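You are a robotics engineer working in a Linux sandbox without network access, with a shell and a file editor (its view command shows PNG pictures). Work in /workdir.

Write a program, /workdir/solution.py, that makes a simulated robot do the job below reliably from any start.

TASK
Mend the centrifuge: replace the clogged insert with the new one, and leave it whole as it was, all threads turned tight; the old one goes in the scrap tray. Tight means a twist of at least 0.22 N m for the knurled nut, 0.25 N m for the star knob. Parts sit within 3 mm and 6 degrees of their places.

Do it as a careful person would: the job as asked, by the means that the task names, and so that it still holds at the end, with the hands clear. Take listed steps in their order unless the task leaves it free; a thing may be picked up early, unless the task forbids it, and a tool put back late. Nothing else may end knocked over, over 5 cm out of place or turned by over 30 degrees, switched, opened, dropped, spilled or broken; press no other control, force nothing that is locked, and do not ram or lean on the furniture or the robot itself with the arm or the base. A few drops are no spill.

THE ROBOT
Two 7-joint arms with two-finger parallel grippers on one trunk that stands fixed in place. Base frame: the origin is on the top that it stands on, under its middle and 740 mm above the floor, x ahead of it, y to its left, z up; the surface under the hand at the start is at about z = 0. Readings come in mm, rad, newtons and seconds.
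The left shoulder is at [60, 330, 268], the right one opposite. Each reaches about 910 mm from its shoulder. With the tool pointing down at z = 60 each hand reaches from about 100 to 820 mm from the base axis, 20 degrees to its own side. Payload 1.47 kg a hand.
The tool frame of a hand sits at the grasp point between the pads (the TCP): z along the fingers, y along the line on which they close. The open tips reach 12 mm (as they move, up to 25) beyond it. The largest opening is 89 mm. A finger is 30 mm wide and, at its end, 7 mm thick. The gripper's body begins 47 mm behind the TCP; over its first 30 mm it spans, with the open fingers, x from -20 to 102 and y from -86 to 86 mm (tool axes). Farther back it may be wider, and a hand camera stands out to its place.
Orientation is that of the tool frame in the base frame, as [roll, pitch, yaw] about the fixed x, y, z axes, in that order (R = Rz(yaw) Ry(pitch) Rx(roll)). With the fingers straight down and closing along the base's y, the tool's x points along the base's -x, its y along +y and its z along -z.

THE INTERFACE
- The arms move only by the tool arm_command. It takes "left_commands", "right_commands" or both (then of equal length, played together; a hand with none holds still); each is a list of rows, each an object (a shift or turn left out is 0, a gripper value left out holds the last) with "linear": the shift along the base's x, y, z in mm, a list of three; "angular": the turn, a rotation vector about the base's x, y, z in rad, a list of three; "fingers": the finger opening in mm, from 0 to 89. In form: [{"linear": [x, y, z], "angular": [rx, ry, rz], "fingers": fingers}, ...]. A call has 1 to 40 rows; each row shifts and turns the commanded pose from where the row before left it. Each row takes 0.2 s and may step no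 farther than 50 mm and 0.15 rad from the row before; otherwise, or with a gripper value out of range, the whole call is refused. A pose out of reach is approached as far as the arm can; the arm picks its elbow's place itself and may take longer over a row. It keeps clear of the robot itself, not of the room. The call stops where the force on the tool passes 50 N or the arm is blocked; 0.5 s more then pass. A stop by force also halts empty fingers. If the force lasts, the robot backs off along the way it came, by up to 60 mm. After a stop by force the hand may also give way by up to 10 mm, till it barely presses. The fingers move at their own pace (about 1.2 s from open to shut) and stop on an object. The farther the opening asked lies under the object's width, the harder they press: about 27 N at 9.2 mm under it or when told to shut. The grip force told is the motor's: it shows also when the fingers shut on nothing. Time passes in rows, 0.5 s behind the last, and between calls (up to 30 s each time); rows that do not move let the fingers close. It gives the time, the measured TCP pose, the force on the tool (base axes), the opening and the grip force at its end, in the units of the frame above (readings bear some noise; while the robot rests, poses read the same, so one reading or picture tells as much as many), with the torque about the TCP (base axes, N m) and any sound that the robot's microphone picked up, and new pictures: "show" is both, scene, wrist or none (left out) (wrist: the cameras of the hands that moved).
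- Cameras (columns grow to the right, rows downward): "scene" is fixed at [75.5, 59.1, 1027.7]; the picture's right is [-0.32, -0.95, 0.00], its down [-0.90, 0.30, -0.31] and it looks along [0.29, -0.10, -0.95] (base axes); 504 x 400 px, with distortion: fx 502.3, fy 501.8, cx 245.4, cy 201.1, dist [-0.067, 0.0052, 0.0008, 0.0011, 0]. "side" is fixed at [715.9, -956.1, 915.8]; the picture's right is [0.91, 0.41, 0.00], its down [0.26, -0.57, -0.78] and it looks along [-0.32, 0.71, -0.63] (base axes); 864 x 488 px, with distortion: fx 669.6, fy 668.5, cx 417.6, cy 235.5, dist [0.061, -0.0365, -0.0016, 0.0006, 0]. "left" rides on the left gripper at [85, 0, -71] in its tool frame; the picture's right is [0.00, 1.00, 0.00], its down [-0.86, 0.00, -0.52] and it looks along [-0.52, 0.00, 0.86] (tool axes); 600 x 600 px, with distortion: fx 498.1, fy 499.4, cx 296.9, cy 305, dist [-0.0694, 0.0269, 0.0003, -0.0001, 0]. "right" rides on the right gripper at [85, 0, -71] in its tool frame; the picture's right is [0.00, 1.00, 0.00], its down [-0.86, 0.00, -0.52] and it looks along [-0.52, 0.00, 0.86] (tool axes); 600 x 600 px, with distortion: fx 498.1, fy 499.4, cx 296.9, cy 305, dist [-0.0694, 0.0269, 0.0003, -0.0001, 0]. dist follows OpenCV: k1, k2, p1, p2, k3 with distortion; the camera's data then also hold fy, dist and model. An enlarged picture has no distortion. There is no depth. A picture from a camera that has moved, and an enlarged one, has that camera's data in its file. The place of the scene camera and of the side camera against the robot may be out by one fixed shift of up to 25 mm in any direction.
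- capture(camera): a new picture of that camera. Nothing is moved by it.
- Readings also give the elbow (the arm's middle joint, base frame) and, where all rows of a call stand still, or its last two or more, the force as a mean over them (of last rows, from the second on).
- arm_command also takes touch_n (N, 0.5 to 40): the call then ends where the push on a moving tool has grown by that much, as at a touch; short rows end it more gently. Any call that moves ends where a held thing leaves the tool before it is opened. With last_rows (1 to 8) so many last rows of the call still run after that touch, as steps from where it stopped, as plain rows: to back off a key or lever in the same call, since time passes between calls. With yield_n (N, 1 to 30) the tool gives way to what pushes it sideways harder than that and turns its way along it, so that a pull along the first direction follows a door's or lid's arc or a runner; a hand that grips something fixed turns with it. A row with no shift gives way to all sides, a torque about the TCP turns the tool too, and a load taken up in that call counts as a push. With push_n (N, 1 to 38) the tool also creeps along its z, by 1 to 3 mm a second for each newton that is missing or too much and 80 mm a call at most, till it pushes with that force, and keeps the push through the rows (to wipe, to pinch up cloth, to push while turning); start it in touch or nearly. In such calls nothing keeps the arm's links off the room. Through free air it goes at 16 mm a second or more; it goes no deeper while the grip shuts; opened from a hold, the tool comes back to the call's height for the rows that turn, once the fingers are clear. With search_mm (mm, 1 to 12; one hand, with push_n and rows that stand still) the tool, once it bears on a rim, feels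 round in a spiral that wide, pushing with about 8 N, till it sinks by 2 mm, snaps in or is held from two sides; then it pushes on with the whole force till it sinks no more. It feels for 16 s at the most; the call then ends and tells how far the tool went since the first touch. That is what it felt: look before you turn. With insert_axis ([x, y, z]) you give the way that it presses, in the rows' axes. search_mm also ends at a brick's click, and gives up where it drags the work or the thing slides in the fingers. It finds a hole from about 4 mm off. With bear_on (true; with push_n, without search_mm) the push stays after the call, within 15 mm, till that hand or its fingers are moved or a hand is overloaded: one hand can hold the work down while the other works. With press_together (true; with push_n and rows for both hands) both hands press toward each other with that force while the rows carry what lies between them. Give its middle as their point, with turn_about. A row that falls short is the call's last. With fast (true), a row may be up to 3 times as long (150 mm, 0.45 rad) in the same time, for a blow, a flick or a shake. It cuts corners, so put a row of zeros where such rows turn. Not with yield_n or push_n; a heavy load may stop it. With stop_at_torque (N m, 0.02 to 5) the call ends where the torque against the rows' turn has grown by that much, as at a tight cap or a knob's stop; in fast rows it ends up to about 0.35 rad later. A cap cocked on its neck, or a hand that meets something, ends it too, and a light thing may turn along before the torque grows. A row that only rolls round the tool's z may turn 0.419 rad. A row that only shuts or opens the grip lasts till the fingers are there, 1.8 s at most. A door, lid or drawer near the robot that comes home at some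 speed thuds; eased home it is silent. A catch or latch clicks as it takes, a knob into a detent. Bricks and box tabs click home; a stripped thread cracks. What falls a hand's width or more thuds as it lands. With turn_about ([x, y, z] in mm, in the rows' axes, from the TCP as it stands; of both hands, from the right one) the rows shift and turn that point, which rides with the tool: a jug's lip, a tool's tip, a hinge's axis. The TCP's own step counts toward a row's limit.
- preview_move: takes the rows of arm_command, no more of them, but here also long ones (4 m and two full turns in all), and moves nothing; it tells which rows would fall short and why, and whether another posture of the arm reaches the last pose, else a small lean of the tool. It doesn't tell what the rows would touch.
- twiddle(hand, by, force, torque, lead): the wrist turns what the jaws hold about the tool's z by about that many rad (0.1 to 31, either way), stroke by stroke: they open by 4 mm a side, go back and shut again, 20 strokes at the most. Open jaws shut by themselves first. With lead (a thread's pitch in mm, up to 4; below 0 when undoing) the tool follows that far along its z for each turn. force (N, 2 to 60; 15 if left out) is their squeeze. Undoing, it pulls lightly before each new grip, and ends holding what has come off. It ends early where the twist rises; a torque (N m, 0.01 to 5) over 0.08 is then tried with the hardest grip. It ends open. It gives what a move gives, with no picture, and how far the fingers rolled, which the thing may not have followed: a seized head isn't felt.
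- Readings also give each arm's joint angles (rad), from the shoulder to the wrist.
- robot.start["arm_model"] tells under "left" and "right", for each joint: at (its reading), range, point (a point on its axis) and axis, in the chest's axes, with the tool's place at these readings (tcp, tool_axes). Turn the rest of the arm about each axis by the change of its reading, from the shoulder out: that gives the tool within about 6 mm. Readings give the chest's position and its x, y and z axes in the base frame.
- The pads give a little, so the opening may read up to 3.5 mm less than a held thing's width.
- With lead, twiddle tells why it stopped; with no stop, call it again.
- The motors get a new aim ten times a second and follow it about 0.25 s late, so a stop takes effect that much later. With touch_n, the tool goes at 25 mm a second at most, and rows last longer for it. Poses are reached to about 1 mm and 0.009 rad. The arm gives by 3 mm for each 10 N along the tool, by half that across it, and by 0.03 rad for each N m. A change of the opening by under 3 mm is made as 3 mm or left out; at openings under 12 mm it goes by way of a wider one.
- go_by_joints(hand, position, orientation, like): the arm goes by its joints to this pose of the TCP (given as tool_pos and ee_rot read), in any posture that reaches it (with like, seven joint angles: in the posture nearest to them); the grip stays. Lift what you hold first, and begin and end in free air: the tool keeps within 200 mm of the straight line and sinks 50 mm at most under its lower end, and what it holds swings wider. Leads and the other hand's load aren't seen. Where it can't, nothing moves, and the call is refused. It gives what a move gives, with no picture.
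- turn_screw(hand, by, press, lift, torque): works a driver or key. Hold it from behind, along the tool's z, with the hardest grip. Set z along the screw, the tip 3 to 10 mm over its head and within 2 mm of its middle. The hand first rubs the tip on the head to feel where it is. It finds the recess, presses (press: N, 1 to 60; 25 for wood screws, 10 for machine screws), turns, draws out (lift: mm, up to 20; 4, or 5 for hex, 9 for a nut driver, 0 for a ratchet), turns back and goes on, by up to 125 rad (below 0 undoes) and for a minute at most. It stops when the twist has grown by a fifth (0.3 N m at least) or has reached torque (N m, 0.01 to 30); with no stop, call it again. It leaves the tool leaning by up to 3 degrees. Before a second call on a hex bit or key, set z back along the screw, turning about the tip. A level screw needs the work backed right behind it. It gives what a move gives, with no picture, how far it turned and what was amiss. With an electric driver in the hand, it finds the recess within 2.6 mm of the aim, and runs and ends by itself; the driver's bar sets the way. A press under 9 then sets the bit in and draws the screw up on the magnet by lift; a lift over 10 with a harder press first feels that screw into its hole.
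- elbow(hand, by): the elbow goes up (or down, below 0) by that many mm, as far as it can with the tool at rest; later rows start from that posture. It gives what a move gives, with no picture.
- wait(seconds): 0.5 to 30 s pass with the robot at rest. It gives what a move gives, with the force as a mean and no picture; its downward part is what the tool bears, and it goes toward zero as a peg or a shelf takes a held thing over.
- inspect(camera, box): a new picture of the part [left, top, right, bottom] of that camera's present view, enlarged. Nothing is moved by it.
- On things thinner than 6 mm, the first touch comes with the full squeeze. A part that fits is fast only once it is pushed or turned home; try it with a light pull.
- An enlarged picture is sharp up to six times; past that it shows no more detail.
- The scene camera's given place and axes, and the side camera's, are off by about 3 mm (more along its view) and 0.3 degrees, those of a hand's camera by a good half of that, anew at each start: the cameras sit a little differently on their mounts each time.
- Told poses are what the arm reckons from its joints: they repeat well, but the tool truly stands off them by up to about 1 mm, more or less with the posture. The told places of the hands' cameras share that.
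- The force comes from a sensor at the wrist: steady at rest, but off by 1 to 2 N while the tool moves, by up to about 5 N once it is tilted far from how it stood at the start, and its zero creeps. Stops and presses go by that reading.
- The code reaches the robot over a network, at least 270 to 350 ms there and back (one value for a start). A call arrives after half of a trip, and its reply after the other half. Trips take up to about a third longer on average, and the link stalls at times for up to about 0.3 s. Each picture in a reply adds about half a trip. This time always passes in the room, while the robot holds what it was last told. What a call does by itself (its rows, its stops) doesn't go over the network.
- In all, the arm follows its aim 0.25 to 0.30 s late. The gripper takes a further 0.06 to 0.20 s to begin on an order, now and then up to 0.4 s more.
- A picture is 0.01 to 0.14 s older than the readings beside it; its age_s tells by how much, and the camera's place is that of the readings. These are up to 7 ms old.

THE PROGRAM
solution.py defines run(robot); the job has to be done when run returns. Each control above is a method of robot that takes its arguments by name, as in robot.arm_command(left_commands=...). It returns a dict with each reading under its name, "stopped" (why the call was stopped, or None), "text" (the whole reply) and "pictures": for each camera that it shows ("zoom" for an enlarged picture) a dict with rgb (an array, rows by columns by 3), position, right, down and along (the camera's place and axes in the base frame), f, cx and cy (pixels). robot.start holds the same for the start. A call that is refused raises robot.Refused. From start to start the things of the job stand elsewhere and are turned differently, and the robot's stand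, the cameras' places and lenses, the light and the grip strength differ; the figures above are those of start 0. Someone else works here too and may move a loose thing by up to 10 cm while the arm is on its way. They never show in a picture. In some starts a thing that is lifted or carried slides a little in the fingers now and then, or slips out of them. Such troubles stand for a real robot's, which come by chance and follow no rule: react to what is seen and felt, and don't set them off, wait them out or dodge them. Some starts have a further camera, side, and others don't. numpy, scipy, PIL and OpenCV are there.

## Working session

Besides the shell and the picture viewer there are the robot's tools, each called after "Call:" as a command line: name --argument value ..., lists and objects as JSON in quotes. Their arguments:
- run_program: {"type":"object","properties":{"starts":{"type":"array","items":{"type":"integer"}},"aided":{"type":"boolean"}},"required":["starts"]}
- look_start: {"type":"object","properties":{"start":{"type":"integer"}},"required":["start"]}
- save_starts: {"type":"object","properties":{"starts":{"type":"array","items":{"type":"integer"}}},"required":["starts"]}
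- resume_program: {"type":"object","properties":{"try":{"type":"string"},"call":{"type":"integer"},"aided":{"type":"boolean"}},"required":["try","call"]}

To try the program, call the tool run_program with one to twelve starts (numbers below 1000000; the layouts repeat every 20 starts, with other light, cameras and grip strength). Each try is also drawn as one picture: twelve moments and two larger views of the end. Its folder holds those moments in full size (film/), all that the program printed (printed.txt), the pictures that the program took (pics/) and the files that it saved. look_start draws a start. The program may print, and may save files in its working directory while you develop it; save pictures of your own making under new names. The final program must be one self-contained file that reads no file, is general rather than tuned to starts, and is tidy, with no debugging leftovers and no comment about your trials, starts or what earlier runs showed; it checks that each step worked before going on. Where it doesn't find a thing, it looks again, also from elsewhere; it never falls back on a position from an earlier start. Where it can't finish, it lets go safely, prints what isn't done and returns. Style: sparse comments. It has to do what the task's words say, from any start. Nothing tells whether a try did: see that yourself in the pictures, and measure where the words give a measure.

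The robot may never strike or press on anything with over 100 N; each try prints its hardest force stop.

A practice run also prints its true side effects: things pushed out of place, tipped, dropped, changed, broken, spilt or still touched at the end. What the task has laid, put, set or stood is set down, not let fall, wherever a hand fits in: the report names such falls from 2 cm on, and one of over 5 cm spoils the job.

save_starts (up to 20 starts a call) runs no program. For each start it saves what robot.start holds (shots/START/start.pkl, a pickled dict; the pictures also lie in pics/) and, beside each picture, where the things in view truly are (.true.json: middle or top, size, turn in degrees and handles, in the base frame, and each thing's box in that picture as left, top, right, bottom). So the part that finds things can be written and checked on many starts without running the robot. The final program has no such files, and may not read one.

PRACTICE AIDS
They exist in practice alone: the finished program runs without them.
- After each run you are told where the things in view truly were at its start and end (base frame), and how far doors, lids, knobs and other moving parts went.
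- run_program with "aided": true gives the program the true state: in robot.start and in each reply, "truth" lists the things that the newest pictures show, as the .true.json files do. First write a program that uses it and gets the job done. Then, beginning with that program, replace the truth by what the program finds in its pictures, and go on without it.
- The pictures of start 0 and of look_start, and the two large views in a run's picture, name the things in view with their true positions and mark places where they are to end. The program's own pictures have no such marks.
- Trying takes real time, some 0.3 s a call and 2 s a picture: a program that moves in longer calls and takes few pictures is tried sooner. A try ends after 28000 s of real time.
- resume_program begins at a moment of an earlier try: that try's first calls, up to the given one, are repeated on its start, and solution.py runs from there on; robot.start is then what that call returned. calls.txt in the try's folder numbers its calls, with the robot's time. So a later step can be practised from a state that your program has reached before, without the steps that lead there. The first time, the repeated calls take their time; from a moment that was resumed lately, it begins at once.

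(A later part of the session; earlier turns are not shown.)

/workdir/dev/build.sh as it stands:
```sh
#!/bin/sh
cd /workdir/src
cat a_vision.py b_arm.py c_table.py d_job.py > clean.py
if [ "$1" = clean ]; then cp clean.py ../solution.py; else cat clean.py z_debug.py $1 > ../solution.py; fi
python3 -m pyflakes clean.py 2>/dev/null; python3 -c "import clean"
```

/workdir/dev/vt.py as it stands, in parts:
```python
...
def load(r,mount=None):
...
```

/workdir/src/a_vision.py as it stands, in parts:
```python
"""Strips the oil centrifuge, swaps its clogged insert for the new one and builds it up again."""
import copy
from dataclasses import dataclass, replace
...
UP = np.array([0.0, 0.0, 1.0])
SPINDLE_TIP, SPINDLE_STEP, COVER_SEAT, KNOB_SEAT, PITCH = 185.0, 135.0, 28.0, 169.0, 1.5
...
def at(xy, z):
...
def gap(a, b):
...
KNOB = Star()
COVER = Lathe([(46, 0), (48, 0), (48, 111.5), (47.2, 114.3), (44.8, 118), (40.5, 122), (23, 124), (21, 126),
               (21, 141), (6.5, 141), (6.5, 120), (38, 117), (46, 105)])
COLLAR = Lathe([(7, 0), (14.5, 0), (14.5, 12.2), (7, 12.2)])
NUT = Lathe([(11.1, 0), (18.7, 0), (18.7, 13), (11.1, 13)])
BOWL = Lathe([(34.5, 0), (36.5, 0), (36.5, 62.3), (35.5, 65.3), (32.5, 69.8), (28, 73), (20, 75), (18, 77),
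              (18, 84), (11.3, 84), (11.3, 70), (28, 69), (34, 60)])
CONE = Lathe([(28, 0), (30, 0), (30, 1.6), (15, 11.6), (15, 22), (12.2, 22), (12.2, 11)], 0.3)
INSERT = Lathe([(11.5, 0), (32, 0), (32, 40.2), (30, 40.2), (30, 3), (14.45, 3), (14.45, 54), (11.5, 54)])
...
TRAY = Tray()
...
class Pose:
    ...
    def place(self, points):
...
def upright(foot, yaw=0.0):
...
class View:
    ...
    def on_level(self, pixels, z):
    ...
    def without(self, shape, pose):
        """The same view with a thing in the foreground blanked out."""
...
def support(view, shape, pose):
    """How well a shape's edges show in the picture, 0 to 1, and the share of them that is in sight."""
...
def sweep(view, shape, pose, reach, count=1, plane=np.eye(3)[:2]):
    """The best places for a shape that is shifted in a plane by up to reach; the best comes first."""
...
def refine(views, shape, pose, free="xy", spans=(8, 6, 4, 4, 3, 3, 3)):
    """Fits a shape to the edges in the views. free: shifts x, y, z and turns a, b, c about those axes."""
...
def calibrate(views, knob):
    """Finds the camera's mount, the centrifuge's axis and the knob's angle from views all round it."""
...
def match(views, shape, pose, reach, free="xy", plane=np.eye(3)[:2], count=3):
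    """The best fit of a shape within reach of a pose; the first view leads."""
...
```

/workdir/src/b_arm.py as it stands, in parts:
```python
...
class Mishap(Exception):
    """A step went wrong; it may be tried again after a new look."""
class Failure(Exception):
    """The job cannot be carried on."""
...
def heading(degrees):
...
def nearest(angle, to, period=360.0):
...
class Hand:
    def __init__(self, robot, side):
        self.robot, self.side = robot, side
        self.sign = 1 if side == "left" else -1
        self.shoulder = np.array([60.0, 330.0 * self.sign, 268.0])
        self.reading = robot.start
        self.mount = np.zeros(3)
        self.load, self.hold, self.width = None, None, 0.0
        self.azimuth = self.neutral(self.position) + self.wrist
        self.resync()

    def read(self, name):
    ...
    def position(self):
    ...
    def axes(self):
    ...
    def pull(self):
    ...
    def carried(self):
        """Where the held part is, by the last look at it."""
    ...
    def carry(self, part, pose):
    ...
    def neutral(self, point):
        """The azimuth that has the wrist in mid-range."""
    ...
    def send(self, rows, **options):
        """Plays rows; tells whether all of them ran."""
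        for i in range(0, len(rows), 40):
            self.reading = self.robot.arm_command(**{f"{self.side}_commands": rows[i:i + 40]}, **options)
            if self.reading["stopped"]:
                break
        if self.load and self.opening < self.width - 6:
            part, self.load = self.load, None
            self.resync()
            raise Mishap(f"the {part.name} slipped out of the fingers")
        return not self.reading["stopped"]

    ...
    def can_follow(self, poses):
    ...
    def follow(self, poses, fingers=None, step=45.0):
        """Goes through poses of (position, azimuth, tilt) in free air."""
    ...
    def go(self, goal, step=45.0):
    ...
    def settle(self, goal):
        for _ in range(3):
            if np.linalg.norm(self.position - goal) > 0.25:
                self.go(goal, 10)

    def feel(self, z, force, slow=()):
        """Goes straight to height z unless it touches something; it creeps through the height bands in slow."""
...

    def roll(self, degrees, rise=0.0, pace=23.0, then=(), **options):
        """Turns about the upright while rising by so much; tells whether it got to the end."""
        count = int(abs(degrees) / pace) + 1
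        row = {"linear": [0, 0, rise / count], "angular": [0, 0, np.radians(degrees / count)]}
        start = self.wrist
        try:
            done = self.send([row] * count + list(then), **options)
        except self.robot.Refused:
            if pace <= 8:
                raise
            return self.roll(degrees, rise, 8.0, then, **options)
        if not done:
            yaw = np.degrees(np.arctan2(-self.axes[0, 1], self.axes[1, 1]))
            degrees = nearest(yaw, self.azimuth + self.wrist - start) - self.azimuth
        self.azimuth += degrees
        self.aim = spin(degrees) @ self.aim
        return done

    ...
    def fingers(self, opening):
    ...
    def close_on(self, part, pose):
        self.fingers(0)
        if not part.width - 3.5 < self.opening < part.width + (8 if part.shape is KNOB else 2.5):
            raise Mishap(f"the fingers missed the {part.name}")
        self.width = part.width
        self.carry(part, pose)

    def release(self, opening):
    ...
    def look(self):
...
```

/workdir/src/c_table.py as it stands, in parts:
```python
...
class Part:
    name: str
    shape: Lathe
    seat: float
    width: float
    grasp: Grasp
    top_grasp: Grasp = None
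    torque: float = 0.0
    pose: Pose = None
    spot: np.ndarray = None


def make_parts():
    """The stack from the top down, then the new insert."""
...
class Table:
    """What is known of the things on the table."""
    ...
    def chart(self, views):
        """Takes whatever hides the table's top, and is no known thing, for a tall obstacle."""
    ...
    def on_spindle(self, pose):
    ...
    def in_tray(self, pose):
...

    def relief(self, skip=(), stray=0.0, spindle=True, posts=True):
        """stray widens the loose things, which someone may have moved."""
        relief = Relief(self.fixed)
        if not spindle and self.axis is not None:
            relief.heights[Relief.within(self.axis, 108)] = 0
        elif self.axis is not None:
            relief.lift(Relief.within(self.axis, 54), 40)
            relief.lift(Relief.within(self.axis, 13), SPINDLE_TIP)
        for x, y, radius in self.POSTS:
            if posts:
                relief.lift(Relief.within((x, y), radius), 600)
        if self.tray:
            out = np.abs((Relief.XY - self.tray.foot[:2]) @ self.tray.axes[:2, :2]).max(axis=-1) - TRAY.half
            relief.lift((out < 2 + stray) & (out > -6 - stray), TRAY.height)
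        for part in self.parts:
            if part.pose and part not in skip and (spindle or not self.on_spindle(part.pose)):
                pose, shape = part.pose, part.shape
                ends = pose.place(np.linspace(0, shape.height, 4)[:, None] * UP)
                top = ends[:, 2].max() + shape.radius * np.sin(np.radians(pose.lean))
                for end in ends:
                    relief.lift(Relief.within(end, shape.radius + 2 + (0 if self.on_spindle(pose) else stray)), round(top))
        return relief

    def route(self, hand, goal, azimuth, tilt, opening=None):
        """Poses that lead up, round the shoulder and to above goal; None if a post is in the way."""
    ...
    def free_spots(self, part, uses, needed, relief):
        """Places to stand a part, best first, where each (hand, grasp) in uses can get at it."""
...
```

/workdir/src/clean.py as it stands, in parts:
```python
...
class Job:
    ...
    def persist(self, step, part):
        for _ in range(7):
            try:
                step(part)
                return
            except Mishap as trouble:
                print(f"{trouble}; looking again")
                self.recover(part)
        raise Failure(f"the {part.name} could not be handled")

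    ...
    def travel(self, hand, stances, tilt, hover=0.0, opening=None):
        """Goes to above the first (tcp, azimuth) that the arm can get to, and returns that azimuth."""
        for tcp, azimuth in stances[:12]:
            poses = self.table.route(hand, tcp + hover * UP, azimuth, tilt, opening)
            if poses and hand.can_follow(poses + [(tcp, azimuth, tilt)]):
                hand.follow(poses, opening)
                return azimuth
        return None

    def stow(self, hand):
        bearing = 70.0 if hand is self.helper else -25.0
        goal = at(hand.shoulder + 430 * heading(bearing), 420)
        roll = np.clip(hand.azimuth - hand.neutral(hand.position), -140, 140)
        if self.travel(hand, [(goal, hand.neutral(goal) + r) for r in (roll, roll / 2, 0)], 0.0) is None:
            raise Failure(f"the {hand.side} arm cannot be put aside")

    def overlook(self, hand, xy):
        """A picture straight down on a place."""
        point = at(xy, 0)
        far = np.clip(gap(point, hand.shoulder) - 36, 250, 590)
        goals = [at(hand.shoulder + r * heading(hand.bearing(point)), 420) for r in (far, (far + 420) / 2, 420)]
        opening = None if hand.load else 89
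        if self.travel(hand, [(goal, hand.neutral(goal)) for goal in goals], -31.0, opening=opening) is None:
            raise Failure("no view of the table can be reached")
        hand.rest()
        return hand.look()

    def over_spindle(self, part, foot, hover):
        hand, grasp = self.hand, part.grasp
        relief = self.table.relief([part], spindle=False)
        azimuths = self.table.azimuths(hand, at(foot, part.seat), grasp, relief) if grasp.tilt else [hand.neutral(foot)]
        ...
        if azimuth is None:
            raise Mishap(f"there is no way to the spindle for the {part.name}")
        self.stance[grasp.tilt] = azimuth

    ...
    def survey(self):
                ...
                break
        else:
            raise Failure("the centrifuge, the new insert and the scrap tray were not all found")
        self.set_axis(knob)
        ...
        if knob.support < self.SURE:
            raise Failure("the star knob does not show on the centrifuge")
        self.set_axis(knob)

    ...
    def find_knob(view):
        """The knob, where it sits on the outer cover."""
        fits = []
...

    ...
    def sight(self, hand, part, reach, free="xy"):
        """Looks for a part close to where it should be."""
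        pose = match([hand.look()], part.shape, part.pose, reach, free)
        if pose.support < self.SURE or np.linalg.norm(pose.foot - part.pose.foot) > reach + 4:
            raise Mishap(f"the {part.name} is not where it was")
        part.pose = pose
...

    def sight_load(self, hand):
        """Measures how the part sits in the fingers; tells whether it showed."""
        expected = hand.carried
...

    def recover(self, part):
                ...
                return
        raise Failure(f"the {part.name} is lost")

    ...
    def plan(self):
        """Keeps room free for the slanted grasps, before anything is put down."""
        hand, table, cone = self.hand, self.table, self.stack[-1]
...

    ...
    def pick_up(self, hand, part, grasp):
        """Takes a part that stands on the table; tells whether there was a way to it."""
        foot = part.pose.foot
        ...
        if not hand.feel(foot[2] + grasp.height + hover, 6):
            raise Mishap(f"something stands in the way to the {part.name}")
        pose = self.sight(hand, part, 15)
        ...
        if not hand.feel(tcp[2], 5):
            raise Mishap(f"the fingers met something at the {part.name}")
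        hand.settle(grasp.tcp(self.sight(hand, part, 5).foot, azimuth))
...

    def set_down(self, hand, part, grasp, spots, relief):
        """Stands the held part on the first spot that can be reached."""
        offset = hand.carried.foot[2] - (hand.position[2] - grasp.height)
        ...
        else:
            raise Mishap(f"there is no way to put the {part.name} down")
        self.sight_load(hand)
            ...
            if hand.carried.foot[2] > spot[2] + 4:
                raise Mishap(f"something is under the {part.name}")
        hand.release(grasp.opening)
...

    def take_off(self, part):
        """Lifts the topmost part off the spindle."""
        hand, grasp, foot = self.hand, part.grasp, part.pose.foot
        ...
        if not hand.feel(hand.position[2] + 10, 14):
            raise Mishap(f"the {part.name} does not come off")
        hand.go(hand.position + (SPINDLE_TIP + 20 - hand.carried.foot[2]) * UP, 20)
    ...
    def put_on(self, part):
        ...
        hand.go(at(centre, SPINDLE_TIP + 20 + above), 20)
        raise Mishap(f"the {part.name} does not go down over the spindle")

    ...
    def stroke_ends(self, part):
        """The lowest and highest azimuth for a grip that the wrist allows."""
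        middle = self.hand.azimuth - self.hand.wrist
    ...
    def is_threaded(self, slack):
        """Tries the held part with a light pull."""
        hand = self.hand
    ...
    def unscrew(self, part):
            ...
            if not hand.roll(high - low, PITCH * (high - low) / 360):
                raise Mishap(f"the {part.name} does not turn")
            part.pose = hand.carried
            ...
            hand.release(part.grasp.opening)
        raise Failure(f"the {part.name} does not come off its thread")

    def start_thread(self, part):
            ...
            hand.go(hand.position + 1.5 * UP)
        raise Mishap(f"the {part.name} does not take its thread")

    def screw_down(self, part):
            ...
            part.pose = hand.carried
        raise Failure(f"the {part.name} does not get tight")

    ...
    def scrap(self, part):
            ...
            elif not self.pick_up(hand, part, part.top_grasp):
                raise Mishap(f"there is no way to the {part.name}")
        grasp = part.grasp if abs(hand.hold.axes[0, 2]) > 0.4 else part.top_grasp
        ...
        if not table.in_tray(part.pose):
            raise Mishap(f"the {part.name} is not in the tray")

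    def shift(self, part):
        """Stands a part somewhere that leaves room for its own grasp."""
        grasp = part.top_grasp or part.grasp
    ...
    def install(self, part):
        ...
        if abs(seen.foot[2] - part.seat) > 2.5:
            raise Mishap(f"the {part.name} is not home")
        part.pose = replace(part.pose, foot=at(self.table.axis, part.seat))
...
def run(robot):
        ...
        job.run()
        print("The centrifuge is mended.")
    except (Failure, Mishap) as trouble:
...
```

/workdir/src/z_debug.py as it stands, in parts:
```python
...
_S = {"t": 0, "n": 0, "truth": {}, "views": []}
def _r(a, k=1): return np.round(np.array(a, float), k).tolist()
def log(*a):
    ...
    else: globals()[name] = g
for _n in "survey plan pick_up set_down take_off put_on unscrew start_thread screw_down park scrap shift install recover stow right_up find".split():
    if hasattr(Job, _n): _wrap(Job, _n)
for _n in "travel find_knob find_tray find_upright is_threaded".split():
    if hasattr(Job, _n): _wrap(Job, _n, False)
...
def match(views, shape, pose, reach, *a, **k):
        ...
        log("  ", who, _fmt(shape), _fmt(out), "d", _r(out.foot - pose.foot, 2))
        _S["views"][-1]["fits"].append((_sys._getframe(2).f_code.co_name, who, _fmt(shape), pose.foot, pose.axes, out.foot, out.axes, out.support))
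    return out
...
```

```bash
cd /workdir; grep -B9 -A5 "left the tool" runs/011_start8/printed.txt | cut -c1-200; echo; grep -B8 -A6 "left the tool" runs/011_start2/printed.txt | cut -c1-200
```

```text
   T new insert ([391.0, -247.0, 247.0], 16.0, 1, [219.0, 275.0])
   T new insert ([205.0, 112.0, 247.0], -2.0, 1, [219.0, 275.0])
   T new insert ([205.0, 112.0, 47.0], -2.0, 1, [20.0, 75.0])
! 81.5 [204.3, 110.1, 39.9] az-108 F [-0.2, 0.2, 0.4] Tz 0.0 w 64.0 26.5 stopped in row 4 (right hand): the force on the tool changed by as much as 
   T new insert ([205.0, 112.0, 27.0], -2.0, 0, [0.0, 54.0])
   T new insert ([205.0, 112.0, 27.0], -2.0, 0, [0.0, 54.0])
grip2 94.2 [204.4, 111.5, 38.1] az-108 F [0.1, 0.1, 0.1] Tz 0.01 w 64.0 27.6 
   T new insert ([205.0, 112.0, 27.0], -2.0, 0, [0.0, 54.0])
   T new insert ([205.0, 112.0, 249.0], -2.0, 0, [222.0, 276.0])
! 99.0 [269.4, -14.3, 260.6] az-102 F [0.1, 0.1, -0.1] Tz 0.0 w 6.7 1.0 stopped in row 4 (right hand): the held thing left the tool; the commanded 
    ['heard: thud']
   T new insert ([237.0, 57.0, 27.0], -7.0, 0, [0.0, 54.0])
! 101.6 [321.7, -123.7, 169.5] az-102 F [-3.7, -2.1, 3.2] Tz 0.02 w 0.0 22.0 stopped in row 6 (right hand): the force on the tool passed its limit at 52
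    ['stops so far: 1, the hardest at 52 N']
   T new insert ([237.0, 57.0, 27.0], -7.0, 0, [0.0, 54.0])

   T new insert ([167.0, 152.0, 27.0], -11.0, 0, [0.0, 54.0])
! 84.1 [224.6, 135.9, 148.1] az-109 F [0.2, -0.4, -1.1] Tz -0.01 w 88.8 0.1 
    ['stops so far: 4, the hardest at 85 N']
   T new insert ([167.0, 152.0, 27.0], -11.0, 0, [0.0, 54.0])
! 85.9 [175.8, 161.2, 118.4] az-109 F [-0.1, 0.2, 0.0] Tz 0.0 w 88.8 0.0 
    ['stops so far: 4, the hardest at 85 N']
! 87.7 [175.4, 160.5, 56.6] az-109 F [-0.1, -0.1, 0.0] Tz 0.02 w 88.8 0.1 
    ['stops so far: 4, the hardest at 85 N']
grip2 90.9 [176.0, 161.6, 61.1] az-109 F [-0.5, -0.4, 1.2] Tz 0.0 w 47.2 25.0 stopped in row 1 (right hand): the held thing left the tool; the commanded 
    ['stops so far: 4, the hardest at 85 N']
   T new insert ([180.0, 147.0, 27.0], -13.0, 1, [0.0, 55.0])
! 93.4 [175.9, 161.6, 283.2] az-109 F [-0.5, -0.3, -0.5] Tz 0.0 w 47.2 25.3 
    ['stops so far: 4, the hardest at 85 N']
   T new insert ([180.0, 147.0, 249.0], -13.0, 1, [222.0, 277.0])
! 95.9 [348.7, -40.8, 283.1] az-90 F [-0.2, -0.3, -0.3] Tz 0.01 w 47.2 24.7 
```

```bash
cd /workdir/src && python3 - <<'E'
import re
s=open('b_arm.py').read()
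s=s.replace('''        self.load, self.hold, self.width = None, None, 0.0
''','''        self.load = self.hold = self.grasp = None
''')
s=s.replace('''        if self.load and self.opening < self.width - 6:
            part, self.load = self.load, None
''','''        if self.load and self.opening < self.load.width - 6:
            part, self.load = self.load, None
            part.pose = self.carried
            self.azimuth = self.neutral(self.position) + self.wrist
''')
s=s.replace('''        for _ in range(3):
            if np.linalg.norm(self.position - goal) > 0.25:
''','''        for slack in (0.6, 0.9):
            if np.linalg.norm(self.position - goal) > slack:
''')
s=s.replace('''        count = int(abs(degrees) / pace) + 1
''','''        if abs(degrees) < 1:
            return True
        count = int(abs(degrees) / pace) + 1
''')
s=s.replace('''        self.width = part.width
''','')
s=s.replace('''    def roll(self, degrees, rise=0.0, pace=23.0, then=(), **options):''','''    def roll(self, degrees, rise=0.0, pace=23.0, **options):''')
s=s.replace('''self.send([row] * count + list(then), **options)''','''self.send([row] * count, **options)''')
s=s.replace('''self.roll(degrees, rise, 8.0, then, **options)''','''self.roll(degrees, rise, 8.0, **options)''')
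open('b_arm.py','w').write(s)

s=open('c_table.py').read()
s=s.replace('''    pose: Pose = None
    spot: np.ndarray = None
''','''    pose: Pose = None
''')
s=s.replace('''    def relief(self, skip=()''','''    def blanked(self, view, skip):
        """The view without the known parts, so that they are not taken for another."""
        for part in self.parts:
            if part.pose and part not in skip:
                view = view.without(part.shape, part.pose)
        return view

    def relief(self, skip=()''')
open('c_table.py','w').write(s)
E
cat > d_job.py <<'E'


# ---------------------------------------------------------------- the job

class Job:
    SURE, FOUND = 0.4, 0.55
    SURVEY = ((330, 230), (380, 0), (430, -250), (400, -480))
    ELSEWHERE = ((230, 80), (520, 120), (260, -180), (580, -380), (250, 330), (280, -620))

    def __init__(self, robot):
        self.hand, self.helper = Hand(robot, "right"), Hand(robot, "left")
        self.parts = make_parts()
        *self.stack, self.old, self.new = self.parts
        self.cone = self.stack[-1]
        self.table = Table(self.parts)
        self.rooms, self.seats, self.stance = {}, {}, {}
        self.steps = ([("take off", self.park, part) for part in self.stack] + [("scrap", self.scrap, self.old)]
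                      + [("fit", self.install, part) for part in [self.new] + self.stack[::-1]])

    def run(self):
        self.stow(self.helper)
        self.survey()
        self.plan()
        while self.steps:
            self.persist(*self.steps[0][1:])
            self.steps.pop(0)
        self.stow(self.hand)

    def persist(self, step, part):
        for attempt in range(8):
            try:
                if attempt:
                    self.recover(part)
                return step(part)
            except Mishap as trouble:
                print(f"{trouble}; looking again")
        raise Failure(f"the {part.name} could not be handled")

    def give_up(self):
        """Puts down whatever is held and takes the hands away."""
        for hand in (self.hand, self.helper):
            with suppress(Mishap, Failure):
                self.back_off(hand)
                if hand.load:
                    self.stand(hand, [(hand, hand.grasp)])
            with suppress(Mishap, Failure):
                if hand.load:
                    hand.feel(0, 5)
                    hand.release(hand.grasp.opening)
                self.stow(hand)

    # ---- getting about

    def travel(self, hand, stances, tilt, hover=0.0, opening=None):
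        """Goes to above the first (tcp, azimuth) that the arm can get to, and returns that azimuth."""
        for tcp, azimuth in stances[:12]:
            poses = self.table.route(hand, tcp + hover * UP, azimuth, tilt, opening)
            if poses and hand.can_follow(poses + [(tcp, azimuth, tilt)]):
                hand.follow(poses, opening)
                return azimuth
        return None

    def stow(self, hand):
        bearing = 70.0 if hand is self.helper else -25.0
        goal = at(hand.shoulder + 430 * heading(bearing), 420)
        roll = np.clip(hand.azimuth - hand.neutral(hand.position), -140, 140)
        if gap(hand.position, goal) > 20 and self.travel(
                hand, [(goal, hand.neutral(goal) + r) for r in (roll, roll / 2, 0)], 0.0) is None:
            raise Failure(f"the {hand.side} arm cannot be put aside")

    def overlook(self, xy):
        """A picture straight down on a place."""
        hand, point = self.hand, at(xy, 0)
        far = np.clip(gap(point, hand.shoulder) - 36, 250, 590)
        goals = [at(hand.shoulder + r * heading(hand.bearing(point)), 420) for r in (far, (far + 420) / 2, 420)]
        opening = None if hand.load else 89
        if self.travel(hand, [(goal, hand.neutral(goal)) for goal in goals], -31.0, opening=opening) is None:
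            raise Mishap("no view of the table can be reached")
        hand.rest()
        view = hand.look()
        return view.without(hand.load.shape, hand.carried) if hand.load else view

    def over_spindle(self, part, foot, hover):
        hand, grasp = self.hand, part.grasp
        relief = self.table.relief([part], spindle=False)
        azimuths = self.table.azimuths(hand, at(foot, part.seat), grasp, relief) if grasp.tilt else [hand.neutral(foot)]
        azimuths.sort(key=lambda azimuth: abs(azimuth - self.stance.get(grasp.tilt, azimuth)))
        azimuth = self.travel(hand, [(grasp.tcp(at(foot, part.seat), a), a) for a in azimuths], grasp.tilt, hover,
                              None if hand.load else grasp.opening)
        if azimuth is None:
            raise Mishap(f"there is no way to the spindle for the {part.name}")
        self.stance[grasp.tilt] = azimuth

    def back_off(self, hand):
        """Lifts the hand out of whatever it was at; lets go of a part that is stuck."""
        if hand.grasp and not hand.load:
            hand.fingers(hand.grasp.opening)
        if hand.position[2] < 380 and not hand.feel(hand.position[2] + 25, 15) and hand.load:
            hand.load.pose = hand.carried
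            hand.release(hand.grasp.opening)

    # ---- finding things

    def survey(self):
        hand, table = self.hand, self.table
        views, knobs = [], []
        for spots in (self.SURVEY, self.ELSEWHERE):
            for spot in spots:
                views.append(self.overlook(spot))
                knobs.append(self.find_knob(views[-1]))
            knob = max(knobs, key=lambda pose: pose.support)
            self.set_axis(knob)
            table.tray, self.new.pose = self.find_tray(views), self.find_upright(views, self.new, 0.72)
            if knob.support > 0.5 and table.tray and self.new.pose:
                break
        else:
            raise Failure("the centrifuge, the new insert and the scrap tray were not all found")
        table.chart(views)
        self.over_spindle(self.stack[0], table.axis, 55)
        middle, round_about = hand.azimuth - hand.wrist, []
        hand.go(at(table.axis, 250))
        for turn in (-120, 0, 120):
            hand.roll(middle + turn - hand.azimuth)
            hand.rest()
            round_about.append(hand.look())
        knob = calibrate(round_about, knob)
        if knob.support < self.SURE:
            raise Failure("the star knob does not show on the centrifuge")
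        self.set_axis(knob)

    def set_axis(self, knob):
        self.table.axis = at(knob.foot, 0)
        for part in self.stack + [self.old]:
            part.pose = upright(at(knob.foot, part.seat), knob.yaw)

    @staticmethod
    def find_knob(view):
        """The knob, where it sits on the outer cover."""
        fits = []
        for cover in sweep(view, COVER, upright(at(view.eye, COVER_SEAT)), 300, 3):
            knob = match([view], KNOB, upright(at(cover.foot, KNOB_SEAT)), 8, count=1)
            cover = refine([view.without(KNOB, knob)], COVER, cover)
            fits.append(replace(knob, support=min(knob.support, cover.support) * (gap(knob.foot, cover.foot) < 5)))
        return max(fits, key=lambda pose: pose.support)

    def find_tray(self, views):
        fits = []
        for view in views:
            yellow = (view.green - np.median(view.green) > 0.22) & (view.warmth > np.median(view.warmth)) & ~view.covered
            count, _, stats, middles = cv2.connectedComponentsWithStats(np.uint8(yellow))
            if count > 1 and stats[1:, 4].max() > 4000:
                middle = view.on_level(middles[1 + stats[1:, 4].argmax()], 15)[0]
                fit = match([view], TRAY, upright(at(middle, 0)), 45)
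                fits.append(replace(fit, support=fit.support * min(1, 0.3 + support(view, TRAY, fit)[1])))
        return max([fit for fit in fits if fit.support > self.FOUND], key=lambda pose: pose.support, default=None)

    def find_upright(self, views, part, least):
        fits = [match([self.table.blanked(view, [part, self.hand.load])], part.shape, upright(at(view.eye, 0)), 320, count=4)
                for view in views]
        return max([fit for fit in fits if fit.support > least], key=lambda pose: pose.support, default=None)

    def find_on_spindle(self, part):
        axis, half = self.table.axis, (SPINDLE_TIP - part.seat) / 2
        self.over_spindle(part, axis, SPINDLE_TIP + 60 - part.seat - part.grasp.height)
        pose = match([self.hand.look()], part.shape, upright(at(axis, part.seat + half)), half + 2, "xyz",
                     np.array([UP, 0.03 * self.hand.axes[:, 1]]))
        if pose.support > self.FOUND and gap(pose.foot, axis) < 6 and pose.foot[2] > part.seat - 3:
            return pose
        return None

    def search(self, part):
        table, last = self.table, part.pose
        if gap(last.foot, table.axis) < 60 and not self.hand.load:
            part.pose = replace(last, foot=at(table.axis, min(last.foot[2], SPINDLE_TIP)))
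            part.pose = self.find_on_spindle(part)
            if part.pose:
                return
        part.pose = None
        try:
            for spot in (last.foot, *self.SURVEY, *self.ELSEWHERE):
                part.pose = self.find_upright([self.overlook(spot)], part, self.FOUND)
                if part.pose:
                    part.pose.foot[2] = TRAY.floor * table.in_tray(part.pose)
                    return
            raise Failure(f"the {part.name} is lost")
        finally:
            part.pose = part.pose or last

    def sight(self, hand, part, reach, free="xy"):
        """Looks for a part close to where it should be."""
        pose = match([hand.look()], part.shape, part.pose, reach, free)
        if pose.support < self.SURE or np.linalg.norm(pose.foot - part.pose.foot) > reach + 4:
            raise Mishap(f"the {part.name} is not where it was")
        part.pose = pose
        return pose

    def sight_load(self, hand):
        """Measures how the part sits in the fingers; tells whether it showed."""
        expected = hand.carried
        pose = match([hand.look()], hand.load.shape, expected, 7, "xyz", hand.axes.T[[0, 2]])
        shown = pose.support > self.SURE and np.linalg.norm(pose.foot - expected.foot) < 14
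        if shown:
            hand.carry(hand.load, pose)
        return shown

    def recover(self, part):
        """Gets the hands clear and brings the places of the things round about up to date."""
        hand, table = self.hand, self.table
        for arm in (hand, self.helper):
            self.back_off(arm)
        if self.helper.load:
            self.stand(self.helper, [(self.helper, self.helper.grasp), (hand, part.grasp)])
        self.stow(self.helper)
        near = hand.position if hand.load else part.pose.foot
        if not hand.load:
            self.search(part)
        view = self.overlook(near)
        table.tray = self.find_tray([view]) or table.tray
        for other in self.parts:
            if other is not part and not table.on_spindle(other.pose) and gap(other.pose.foot, view.eye) < 170:
                shown = table.blanked(view, [other, hand.load])
                if (support(shown, other.shape, other.pose)[1] > 0.7
                        and match([shown], other.shape, other.pose, 5).support < self.SURE):
                    self.search(other)

    # ---- planning

    def plan(self):
        """Keeps room free for the slanted grasps, before anything is put down."""
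        hand, table, cone, slant = self.hand, self.table, self.cone, self.new.grasp
        stripped = table.relief(self.stack + [self.old])
        for key, foot, relief in ((None, self.old.pose.foot, table.relief(spindle=False)),
                                  (self.old, at(table.tray.foot, TRAY.floor), stripped),
                                  (self.new, self.new.pose.foot, table.relief(self.parts))):
            self.rooms[key] = [slant.room(foot, a) for a in table.azimuths(hand, foot, slant, relief)[:2]]
        for spot in self.spots(cone, [(hand, cone.grasp)], stripped)[:1]:
            room = cone.grasp.room(spot, table.azimuths(hand, spot, cone.grasp, stripped)[0])
            self.rooms[cone] = [np.vstack([room, spot + cone.shape.radius * heading(np.arange(0, 360, 30))])]

    def spots(self, part, uses, relief):
        """Free places for a part that spare as much of the planned room as can be."""
        for count in (2, 1, 0):
            needed = [room for key, rooms in self.rooms.items() if key is not part for room in rooms[:count]]
            spots = self.table.free_spots(part, uses, needed, relief)
            if spots:
                return spots
        return []

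    # ---- taking and putting

    def pick_up(self, hand, part, grasp):
        """Takes a part that stands on the table; tells whether there was a way to it."""
        foot = part.pose.foot
        azimuths = self.table.azimuths(hand, foot, grasp, self.table.relief([part]))
        if part.shape is KNOB:
            azimuths = [nearest(part.pose.yaw, azimuth, 60) for azimuth in azimuths]
        hover = part.shape.height + 45 - grasp.height + (0 if grasp.tilt else 10)
        azimuth = self.travel(hand, [(grasp.tcp(foot, a), a) for a in azimuths], grasp.tilt, hover, grasp.opening)
        if azimuth is None:
            return False
        hand.grasp = grasp
        if not hand.feel(foot[2] + grasp.height + hover, 6):
            raise Mishap(f"something stands in the way to the {part.name}")
        pose = self.sight(hand, part, 15)
        if part.shape is KNOB:
            hand.roll(nearest(pose.yaw, azimuth, 60) - azimuth)
        tcp = grasp.tcp(pose.foot, azimuth)
        hand.settle(at(tcp, hand.position[2]))
        if not hand.feel(tcp[2], 5):
            raise Mishap(f"the fingers met something at the {part.name}")
        hand.settle(grasp.tcp(self.sight(hand, part, 5).foot, azimuth))
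        hand.close_on(part, part.pose)
        hand.go(hand.position + 20 * UP, 10)
        return True

    def set_down(self, hand, spots, relief):
        """Stands the held part on the first spot that can be reached."""
        part, grasp = hand.load, hand.grasp
        for spot in spots:
            stances = [(grasp.tcp(spot, a), a) for a in self.table.azimuths(hand, spot, grasp, relief)]
            if self.travel(hand, stances[:12 // len(spots) + 2], grasp.tilt, 45) is not None:
                break
        else:
            raise Mishap(f"there is no way to put the {part.name} down")
        self.sight_load(hand)
        touch = hand.position[2] - (hand.carried.foot[2] - spot[2])
        hand.feel(touch - 5, 4, [(touch - 6, touch + 8)])
        if hand.position[2] > touch + 4:
            self.sight_load(hand)
            if hand.carried.foot[2] > spot[2] + 4:
                raise Mishap(f"something is under the {part.name}")
        part.pose = upright(at(hand.carried.foot, spot[2]), hand.carried.yaw)
        hand.release(grasp.opening)
        self.sight(hand, part, 6)
        hand.go(hand.position + (part.shape.height + 40 - grasp.height) * UP, 20)

    def stand(self, hand, uses):
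        relief = self.table.relief([hand.load])
        spots = self.spots(hand.load, uses, relief)
        if not spots:
            raise Failure(f"there is no room for the {hand.load.name}")
        self.set_down(hand, spots[:4], relief)

    def take_off(self, part):
        """Lifts the topmost part off the spindle."""
        hand, grasp, foot = self.hand, part.grasp, part.pose.foot
        self.over_spindle(part, foot, SPINDLE_TIP + 35 - part.seat - grasp.height + 25 * bool(grasp.tilt))
        hand.grasp = grasp
        tcp = grasp.tcp(foot, hand.azimuth)
        hand.settle(at(tcp, hand.position[2]))
        if not hand.feel(tcp[2], 6):
            raise Mishap(f"the fingers met something at the {part.name}")
        seen = self.sight(hand, part, 4, "xyz")
        part.pose = replace(seen, foot=at(seen.foot if grasp.tilt else self.table.axis, foot[2]))
        hand.settle(grasp.tcp(part.pose.foot, hand.azimuth))
        if part.torque:
            self.unscrew(part)
        else:
            hand.close_on(part, part.pose)
        if grasp.tilt:
            self.sight_load(hand)
            self.seats.setdefault(part.shape, hand.carried.foot)
        if not hand.feel(hand.position[2] + 10, 14):
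            raise Mishap(f"the {part.name} does not come off")
        hand.go(hand.position + (SPINDLE_TIP + 20 - hand.carried.foot[2]) * UP, 20)
        self.sight_load(hand)

    def put_on(self, part):
        """Lowers the held part over the spindle until it rests."""
        hand = self.hand
        seat = self.seats.get(part.shape, self.table.axis)
        self.over_spindle(part, seat, SPINDLE_TIP + 20 - part.seat)
        hand.settle(hand.position + at(seat, SPINDLE_TIP + 15) - hand.carried.foot)
        self.sight_load(hand)
        hand.settle(hand.position + at(seat, SPINDLE_TIP + 15) - hand.carried.foot)
        above = hand.position[2] - hand.carried.foot[2]
        rest = part.seat + (11 if part.shape is KNOB else 9 if part.torque else 0)
        inner = {COVER: 120, BOWL: 70, CONE: 11}.get(part.shape, 0)
        bands = [(z + above - 5, z + above + 6) for z in (SPINDLE_TIP - inner, SPINDLE_STEP - inner, rest)]
        centre = hand.position
        offsets = [r * heading(a) for r, n in ((1.3, 6), (2.8, 10)) for a in np.arange(n) * 360 / n]
        for offset in offsets:
            hand.feel(rest + above - 5, 5, bands)
            if hand.carried.foot[2] < rest + (4 if part.torque else 2.5):
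                part.pose = replace(hand.carried, foot=at(self.table.axis, hand.carried.foot[2]))
                return
            z = hand.position[2]
            bands.append((z - 5, z + 6))
            hand.go(hand.position + 3 * UP)
            hand.settle(at(centre + offset, z + 3))
        hand.go(at(centre, SPINDLE_TIP + 20 + above), 20)
        raise Mishap(f"the {part.name} does not go down over the spindle")

    # ---- threads

    def stroke_ends(self, part):
        """The lowest and highest azimuth for a grip that the wrist allows."""
        middle = self.hand.azimuth - self.hand.wrist
        if part.shape is not KNOB:
            return middle - 150, middle + 150
        return nearest(part.pose.yaw, middle - 128, 60), nearest(part.pose.yaw, middle + 128, 60)

    def is_threaded(self):
        """Tries the held part with a light pull."""
        hand, z = self.hand, self.hand.position[2]
        hand.send([{"linear": [0, 0, 3.5]}, {}])
        caught = hand.position[2] < z + 1.4
        hand.send([{"linear": [0, 0, -3.5]}])
        return caught

    def unscrew(self, part):
        hand = self.hand
        for _ in range(16):
            low, high = self.stroke_ends(part)
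            hand.roll(low - hand.azimuth)
            hand.close_on(part, part.pose)
            if not hand.roll(high - low, PITCH * (high - low) / 360):
                raise Mishap(f"the {part.name} does not turn")
            part.pose = hand.carried
            if part.pose.foot[2] > part.seat + 6.5 and not self.is_threaded():
                return
            hand.release(part.grasp.opening)
        raise Mishap(f"the {part.name} does not come off its thread")

    def start_thread(self, part):
        hand = self.hand
        for _ in range(4):
            hand.go(hand.position + 2 * UP)
            low, high = self.stroke_ends(part)
            hand.roll(high - hand.azimuth)
            hand.feel(hand.position[2] - 8, 3, [(0, 400)])
            hand.roll(low - high, pace=12, push_n=4, stop_at_torque=0.15)
            hand.send([{"linear": [0, 0, 1.2]}])
            part.pose = hand.carried
            if self.is_threaded():
                return
        raise Mishap(f"the {part.name} does not take its thread")

    def tighten(self, part, idle):
        """Turns on in small steps while the twist grows; tells whether the part got tight."""
        hand, twists = self.hand, []
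        for _ in range(20):
            hand.rest()
            twists.append(hand.twist - idle)
            if len(twists) > 1 and np.mean(twists[-2:]) > part.torque + 0.1:
                return True
            if hand.wrist < -158 or len(twists) > 3 and np.mean(twists[-3:]) < 0.08:
                break
            hand.roll(-2)
        return False

    def screw_down(self, part):
        hand = self.hand
        for _ in range(16):
            hand.release(part.grasp.opening)
            low, high = self.stroke_ends(part)
            hand.roll(high - hand.azimuth)
            hand.settle(part.grasp.tcp(at(self.table.axis, part.pose.foot[2]), 0))
            idle = hand.twist
            hand.close_on(part, part.pose)
            while hand.azimuth > low + 2:
                turn, near = low - hand.azimuth, hand.carried.foot[2] < part.seat + 3.5
                if hand.roll(turn, PITCH * turn / 360, 4 if near else 23, stop_at_torque=0.12):
                    break
                if self.tighten(part, idle):
                    part.pose = hand.carried
                    return
            part.pose = hand.carried
        raise Mishap(f"the {part.name} does not get tight")

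    # ---- the steps

    def park(self, part):
        hand = self.hand
        if not hand.load and self.table.on_spindle(part.pose):
            self.take_off(part)
        if hand.load:
            self.stand(hand, [(hand, part.grasp)])

    def scrap(self, part):
        hand, table = self.hand, self.table
        if not hand.load:
            if table.in_tray(part.pose):
                return
            if table.on_spindle(part.pose):
                self.take_off(part)
            elif not self.pick_up(hand, part, part.top_grasp):
                raise Mishap(f"there is no way to the {part.name}")
        self.set_down(hand, [at(table.tray.foot, TRAY.floor)], table.relief([part]))
        table.tray = self.find_tray([self.overlook(table.tray.foot)]) or table.tray
        if not table.in_tray(part.pose):
            raise Mishap(f"the {part.name} is not in the tray")

    def shift(self, part):
        """Stands a part somewhere that leaves room for its own grasp."""
        grasp = part.top_grasp or part.grasp
        for hand in (self.hand, self.helper):
            relief, uses = self.table.relief([part]), [(hand, grasp), (self.hand, part.grasp)]
            if not self.table.azimuths(hand, part.pose.foot, grasp, relief) or not self.spots(part, uses, relief):
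                continue
            if hand is self.helper:
                self.stow(self.hand)
            moved = self.pick_up(hand, part, grasp)
            if moved:
                self.stand(hand, uses)
            self.stow(self.helper)
            if moved:
                return
        raise Mishap(f"there is no way to the {part.name}")

    def fetch(self, part):
        """Gets a part into the hand, held the way it goes on the spindle."""
        hand = self.hand
        if hand.load and hand.grasp is not part.grasp:
            self.stand(hand, [(hand, hand.grasp), (hand, part.grasp)])
        if hand.load:
            return
        if self.table.on_spindle(part.pose):
            self.take_off(part)
        elif not self.pick_up(hand, part, part.grasp):
            self.shift(part)
            if not self.pick_up(hand, part, part.grasp):
                raise Mishap(f"there is no way to the {part.name}")

    def install(self, part):
        hand = self.hand
        if not hand.load and not part.torque and self.table.on_spindle(part.pose) and part.pose.foot[2] < part.seat + 2:
            return
        self.fetch(part)
        self.put_on(part)
        if part.torque:
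            self.start_thread(part)
            self.screw_down(part)
        hand.release(part.grasp.opening)
        part.pose = upright(at(self.table.axis, part.seat), part.pose.yaw)
        if abs(self.sight(hand, part, 4, "xyz").foot[2] - part.seat) > 2.5:
            raise Mishap(f"the {part.name} is not home")
        part.pose = upright(at(self.table.axis, part.seat), part.pose.yaw)
        hand.go(at(hand.position, max(SPINDLE_TIP + 45, hand.position[2] + 25)), 30)


def run(robot):
    job = Job(robot)
    try:
        job.run()
        print("The centrifuge is mended.")
    except (Failure, Mishap, robot.Refused) as trouble:
        print(f"Stopped: {trouble}. Not done:", ", ".join(f"{verb} the {part.name}" for verb, _, part in job.steps))
        job.give_up()
E
sed -i 's/^import copy$/import copy\nfrom contextlib import suppress/' a_vision.py
sed -i 's/recover stow right_up find"/recover search stand fetch give_up right_up"/; s/"travel find_knob find_tray find_upright is_threaded"/"travel find_knob find_tray find_upright find_on_spindle is_threaded tighten"/' z_debug.py
python3 - <<'E'
s=open('/workdir/src/z_debug.py').read()
s=s.replace('''        _S["views"][-1]["fits"]''','''        names = {KNOB: "knob", COVER: "outer", COLLAR: "collar", NUT: "nut", BOWL: "rotor", CONE: "cone", INSERT: "insert"}
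        mid = out.place(shape.height / 2 * UP)
        ts = [(np.linalg.norm(np.array(t["centre"]) - mid), n, t) for n, t in _S["truth"].items() if names.get(shape, "?") in n]
        if ts:
            _, n, t = min(ts, key=lambda x: x[0]); log("      truth", n, "err", _r(mid - np.array(t["centre"])))
        _S["views"][-1]["fits"]''')
open('/workdir/src/z_debug.py','w').write(s)
E
../dev/build.sh; python3 - <<'E'
import pickle
d=pickle.load(open('/workdir/runs/012_start0/dump.pkl','rb'))
print(d['views'][0]['truth'].keys()); print(d['views'][8]['truth'])
E
```

```text
dict_keys(['new insert', 'outer cover', 'star knob'])
{'new insert': {'name': 'new insert', 'centre': [356.0, 94.0, 27.0], 'size': [64.0, 64.0, 54.0], 'yaw': 122.0, 'tilt': 0, 'foot_top_z': [0.0, 54.0]}, 'outer cover': {'name': 'outer cover', 'centre': [370.0, -50.0, 99.0], 'size': [96.0, 96.0, 141.0], 'yaw': -90.0, 'tilt': 0, 'foot_top_z': [28.0, 169.0]}, 'star knob': {'name': 'star knob', 'centre': [370.0, -50.0, 190.0], 'size': [49.0, 43.0, 22.0], 'yaw': 151.0, 'tilt': 0, 'foot_top_z': [179.0, 201.0]}, 'leaflet': {'name': 'leaflet', 'centre': [618.0, 104.0, 133.0], 'size': [420.0, 193.0, 265.0], 'yaw': -73.0, 'tilt': 0, 'foot_top_z': [0.0, 265.0]}, 'scrap tray': {'name': 'scrap tray', 'centre': [283.0, -279.0, 15.0], 'size': [150.0, 150.0, 30.0], 'yaw': -51.0, 'tilt': 0, 'foot_top_z': [0.0, 30.0]}}
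```

Call:
run_program --starts '[0,1,2,3,4,5,6,10]' --aided true

```text
start 0: the program ran to its end; ended at 1131 s after 518 calls; force stops 0; side effects: none; picture: runs/013_start0/film.png
truly, at the start (base frame, mm): new insert middle [356.0, 94.0, 27.0], turned 122.0 degrees; outer cover middle [370.0, -50.0, 99.0], turned -90.0 degrees; star knob middle [370.0, -50.0, 180.0], turned -90.0 degrees; scrap tray top [283.0, -279.0, 4.0], turned -51.0 degrees; leaflet middle [618.0, 104.0, 133.0], turned -73.0 degrees; scrap tray middle [283.0, -279.0, 15.0], turned -51.0 degrees
truly, at the end (base frame, mm): new insert middle [370.0, -50.0, 67.0], turned -56.0 degrees; outer cover middle [370.0, -50.0, 99.0], turned -90.0 degrees; star knob middle [370.0, -50.0, 180.0], turned 124.0 degrees; clogged insert middle [282.0, -280.0, 31.0], turned -105.0 degrees; scrap tray top [283.0, -279.0, 4.0], turned -51.0 degrees; rotor liner box middle [660.0, -470.0, 35.0], turned -76.0 degrees
the outer cover slipped out of the fingers; looking again
The centrifuge is mended.
t 1130.7

start 1: the program ran to its end; ended at 1208 s after 569 calls; force stops 0; side effects: none; picture: runs/013_start1/film.png
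truly, at the start (base frame, mm): new insert middle [207.0, 212.0, 27.0], turned -10.0 degrees; outer cover middle [370.0, 50.0, 99.0], turned -90.0 degrees; star knob middle [370.0, 50.0, 180.0], turned -90.0 degrees; scrap tray top [391.0, -257.0, 4.0], turned -90.0 degrees; leaflet middle [562.0, 333.0, 133.0], turned -81.0 degrees; scrap tray middle [391.0, -257.0, 15.0], turned -90.0 degrees
truly, at the end (base frame, mm): new insert middle [370.0, 50.0, 67.0], turned 11.0 degrees; outer cover middle [370.0, 50.0, 99.0], turned -90.0 degrees; star knob middle [370.0, 50.0, 180.0], turned -33.0 degrees; clogged insert middle [391.0, -258.0, 31.0], turned 97.0 degrees; scrap tray top [391.0, -257.0, 4.0], turned -90.0 degrees
The centrifuge is mended.
t 1207.5

start 2: the program ran to its end; ended at 1221 s after 589 calls; force stops 0; side effects: none; picture: runs/013_start2/film.png
truly, at the start (base frame, mm): new insert middle [216.0, 128.0, 27.0], turned -12.0 degrees; outer cover middle [320.0, 100.0, 99.0], turned -90.0 degrees; star knob middle [320.0, 100.0, 180.0], turned -90.0 degrees; scrap tray top [166.0, -114.0, 4.0], turned -94.0 degrees
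truly, at the end (base frame, mm): new insert middle [320.0, 100.0, 67.0], turned 110.0 degrees; outer cover middle [320.0, 100.0, 99.0], turned -88.0 degrees; star knob middle [320.0, 100.0, 180.0], turned 84.0 degrees; clogged insert middle [169.0, -110.0, 31.0], turned -85.0 degrees
the outer cover is not where it was; looking again
The centrifuge is mended.
t 1220.9

start 3: the program ran to its end; ended at 1242 s after 593 calls; force stops 0; side effects: none; picture: runs/013_start3/film.png
truly, at the start (base frame, mm): new insert middle [325.0, 173.0, 27.0], turned -113.0 degrees; outer cover middle [220.0, 100.0, 99.0], turned -90.0 degrees; star knob middle [220.0, 100.0, 180.0], turned -90.0 degrees; scrap tray top [170.0, -140.0, 4.0], turned -105.0 degrees; leaflet middle [504.0, 252.0, 133.0], turned -93.0 degrees; scrap tray middle [170.0, -140.0, 15.0], turned -105.0 degrees
truly, at the end (base frame, mm): new insert middle [220.0, 100.0, 67.0], turned -16.0 degrees; outer cover middle [220.0, 100.0, 99.0], turned -90.0 degrees; star knob middle [220.0, 100.0, 180.0], turned 155.0 degrees; clogged insert middle [169.0, -138.0, 31.0], turned -84.0 degrees; scrap tray top [170.0, -140.0, 4.0], turned -105.0 degrees; rotor liner box middle [510.0, -320.0, 35.0], turned -76.0 degrees
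The centrifuge is mended.
t 1241.9

start 4: the program ran to its end; ended at 785 s after 391 calls; force stops 1, the hardest at 50 N; side effects: none; picture: runs/013_start4/film.png
truly, at the start (base frame, mm): new insert middle [411.0, 277.0, 27.0], turned -63.0 degrees; outer cover middle [370.0, 150.0, 99.0], turned -90.0 degrees; star knob middle [370.0, 150.0, 180.0], turned -90.0 degrees; scrap tray top [193.0, -173.0, 4.0], turned -58.0 degrees; leaflet middle [610.0, 280.0, 133.0], turned -87.0 degrees
truly, at the end (base frame, mm): new insert middle [369.0, 150.0, 67.0], turned 39.0 degrees; rotor cover middle [370.0, 150.0, 80.0], turned -91.0 degrees; thrust collar middle [275.0, -1.0, 6.0], turned -60.0 degrees; outer cover middle [549.0, -76.0, 71.0], turned -120.0 degrees; knurled nut middle [374.0, 49.0, 7.0], turned -26.0 degrees; star knob middle [200.0, 127.0, 11.0], turned 13.0 degrees; clogged insert middle [196.0, -171.0, 31.0], turned -82.0 degrees
the rotor cover slipped out of the fingers; looking again
the knurled nut slipped out of the fingers; looking again
there is no way to the knurled nut; looking again
there is no way to the knurled nut; looking again
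there is no way to the knurled nut; looking again
there is no way to the knurled nut; looking again
there is no way to the knurled nut; looking again
there is no way to the knurled nut; looking again
there is no way to the knurled nut; looking again
Stopped: the knurled nut could not be handled. Not done: fit the knurled nut, fit the thrust collar, fit the outer cover, fit the star knob
t 784.5

start 5: the program ran to its end; ended at 1178 s after 555 calls; force stops 0; side effects: none; picture: runs/013_start5/film.png
truly, at the start (base frame, mm): new insert middle [344.0, 223.0, 27.0], turned -112.0 degrees; outer cover middle [370.0, 50.0, 99.0], turned -90.0 degrees; star knob middle [370.0, 50.0, 180.0], turned -90.0 degrees; scrap tray top [275.0, -177.0, 4.0], turned -63.0 degrees
truly, at the end (base frame, mm): new insert middle [369.0, 50.0, 67.0], turned -6.0 degrees; outer cover middle [370.0, 51.0, 99.0], turned -90.0 degrees; star knob middle [370.0, 50.0, 180.0], turned -25.0 degrees; clogged insert middle [278.0, -176.0, 31.0], turned -106.0 degrees; scrap tray top [275.0, -177.0, 4.0], turned -63.0 degrees
the knurled nut slipped out of the fingers; looking again
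The centrifuge is mended.
t 1177.5

start 6: the program ran to its end; ended at 1203 s after 558 calls; force stops 0; side effects: none; picture: runs/013_start6/film.png
truly, at the start (base frame, mm): new insert middle [207.0, 267.0, 27.0], turned -109.0 degrees; outer cover middle [320.0, 100.0, 99.0], turned -90.0 degrees; star knob middle [320.0, 100.0, 180.0], turned -90.0 degrees; scrap tray top [317.0, -233.0, 4.0], turned -109.0 degrees; leaflet middle [582.0, 223.0, 133.0], turned -89.0 degrees; scrap tray middle [317.0, -233.0, 15.0], turned -109.0 degrees
truly, at the end (base frame, mm): new insert middle [320.0, 100.0, 67.0], turned -155.0 degrees; outer cover middle [320.0, 100.0, 99.0], turned -89.0 degrees; star knob middle [320.0, 100.0, 180.0], turned 83.0 degrees; clogged insert middle [316.0, -231.0, 31.0], turned 82.0 degrees; scrap tray top [317.0, -233.0, 4.0], turned -109.0 degrees
The centrifuge is mended.
t 1202.6

start 10: the program ran to its end; ended at 875 s after 421 calls; force stops 0; side effects: none; picture: runs/013_start10/film.png
truly, at the start (base frame, mm): new insert middle [240.0, 353.0, 27.0], turned 111.0 degrees; outer cover middle [370.0, 150.0, 99.0], turned -90.0 degrees; star knob middle [370.0, 150.0, 180.0], turned -90.0 degrees; scrap tray top [206.0, -173.0, 4.0], turned -112.0 degrees; leaflet middle [615.0, 297.0, 133.0], turned -93.0 degrees
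truly, at the end (base frame, mm): new insert middle [370.0, 150.0, 67.0], turned 78.0 degrees; rotor cover middle [370.0, 150.0, 80.0], turned -90.0 degrees; thrust collar middle [130.0, 43.0, 6.0], turned -72.0 degrees; outer cover middle [500.0, -100.0, 71.0], turned -119.0 degrees; knurled nut middle [370.0, 150.0, 128.0], turned 77.0 degrees; star knob middle [375.0, -25.0, 11.0], turned -16.0 degrees; clogged insert middle [207.0, -174.0, 31.0], turned -71.0 degrees; scrap tray top [206.0, -173.0, 4.0], turned -112.0 degrees
the thrust collar is not where it was; looking again
there is no way to the thrust collar; looking again
no view of the table can be reached; looking again
no view of the table can be reached; looking again
no view of the table can be reached; looking again
no view of the table can be reached; looking again
no view of the table can be reached; looking again
no view of the table can be reached; looking again
Stopped: the thrust collar could not be handled. Not done: fit the thrust collar, fit the outer cover, fit the star knob
t 874.6
```

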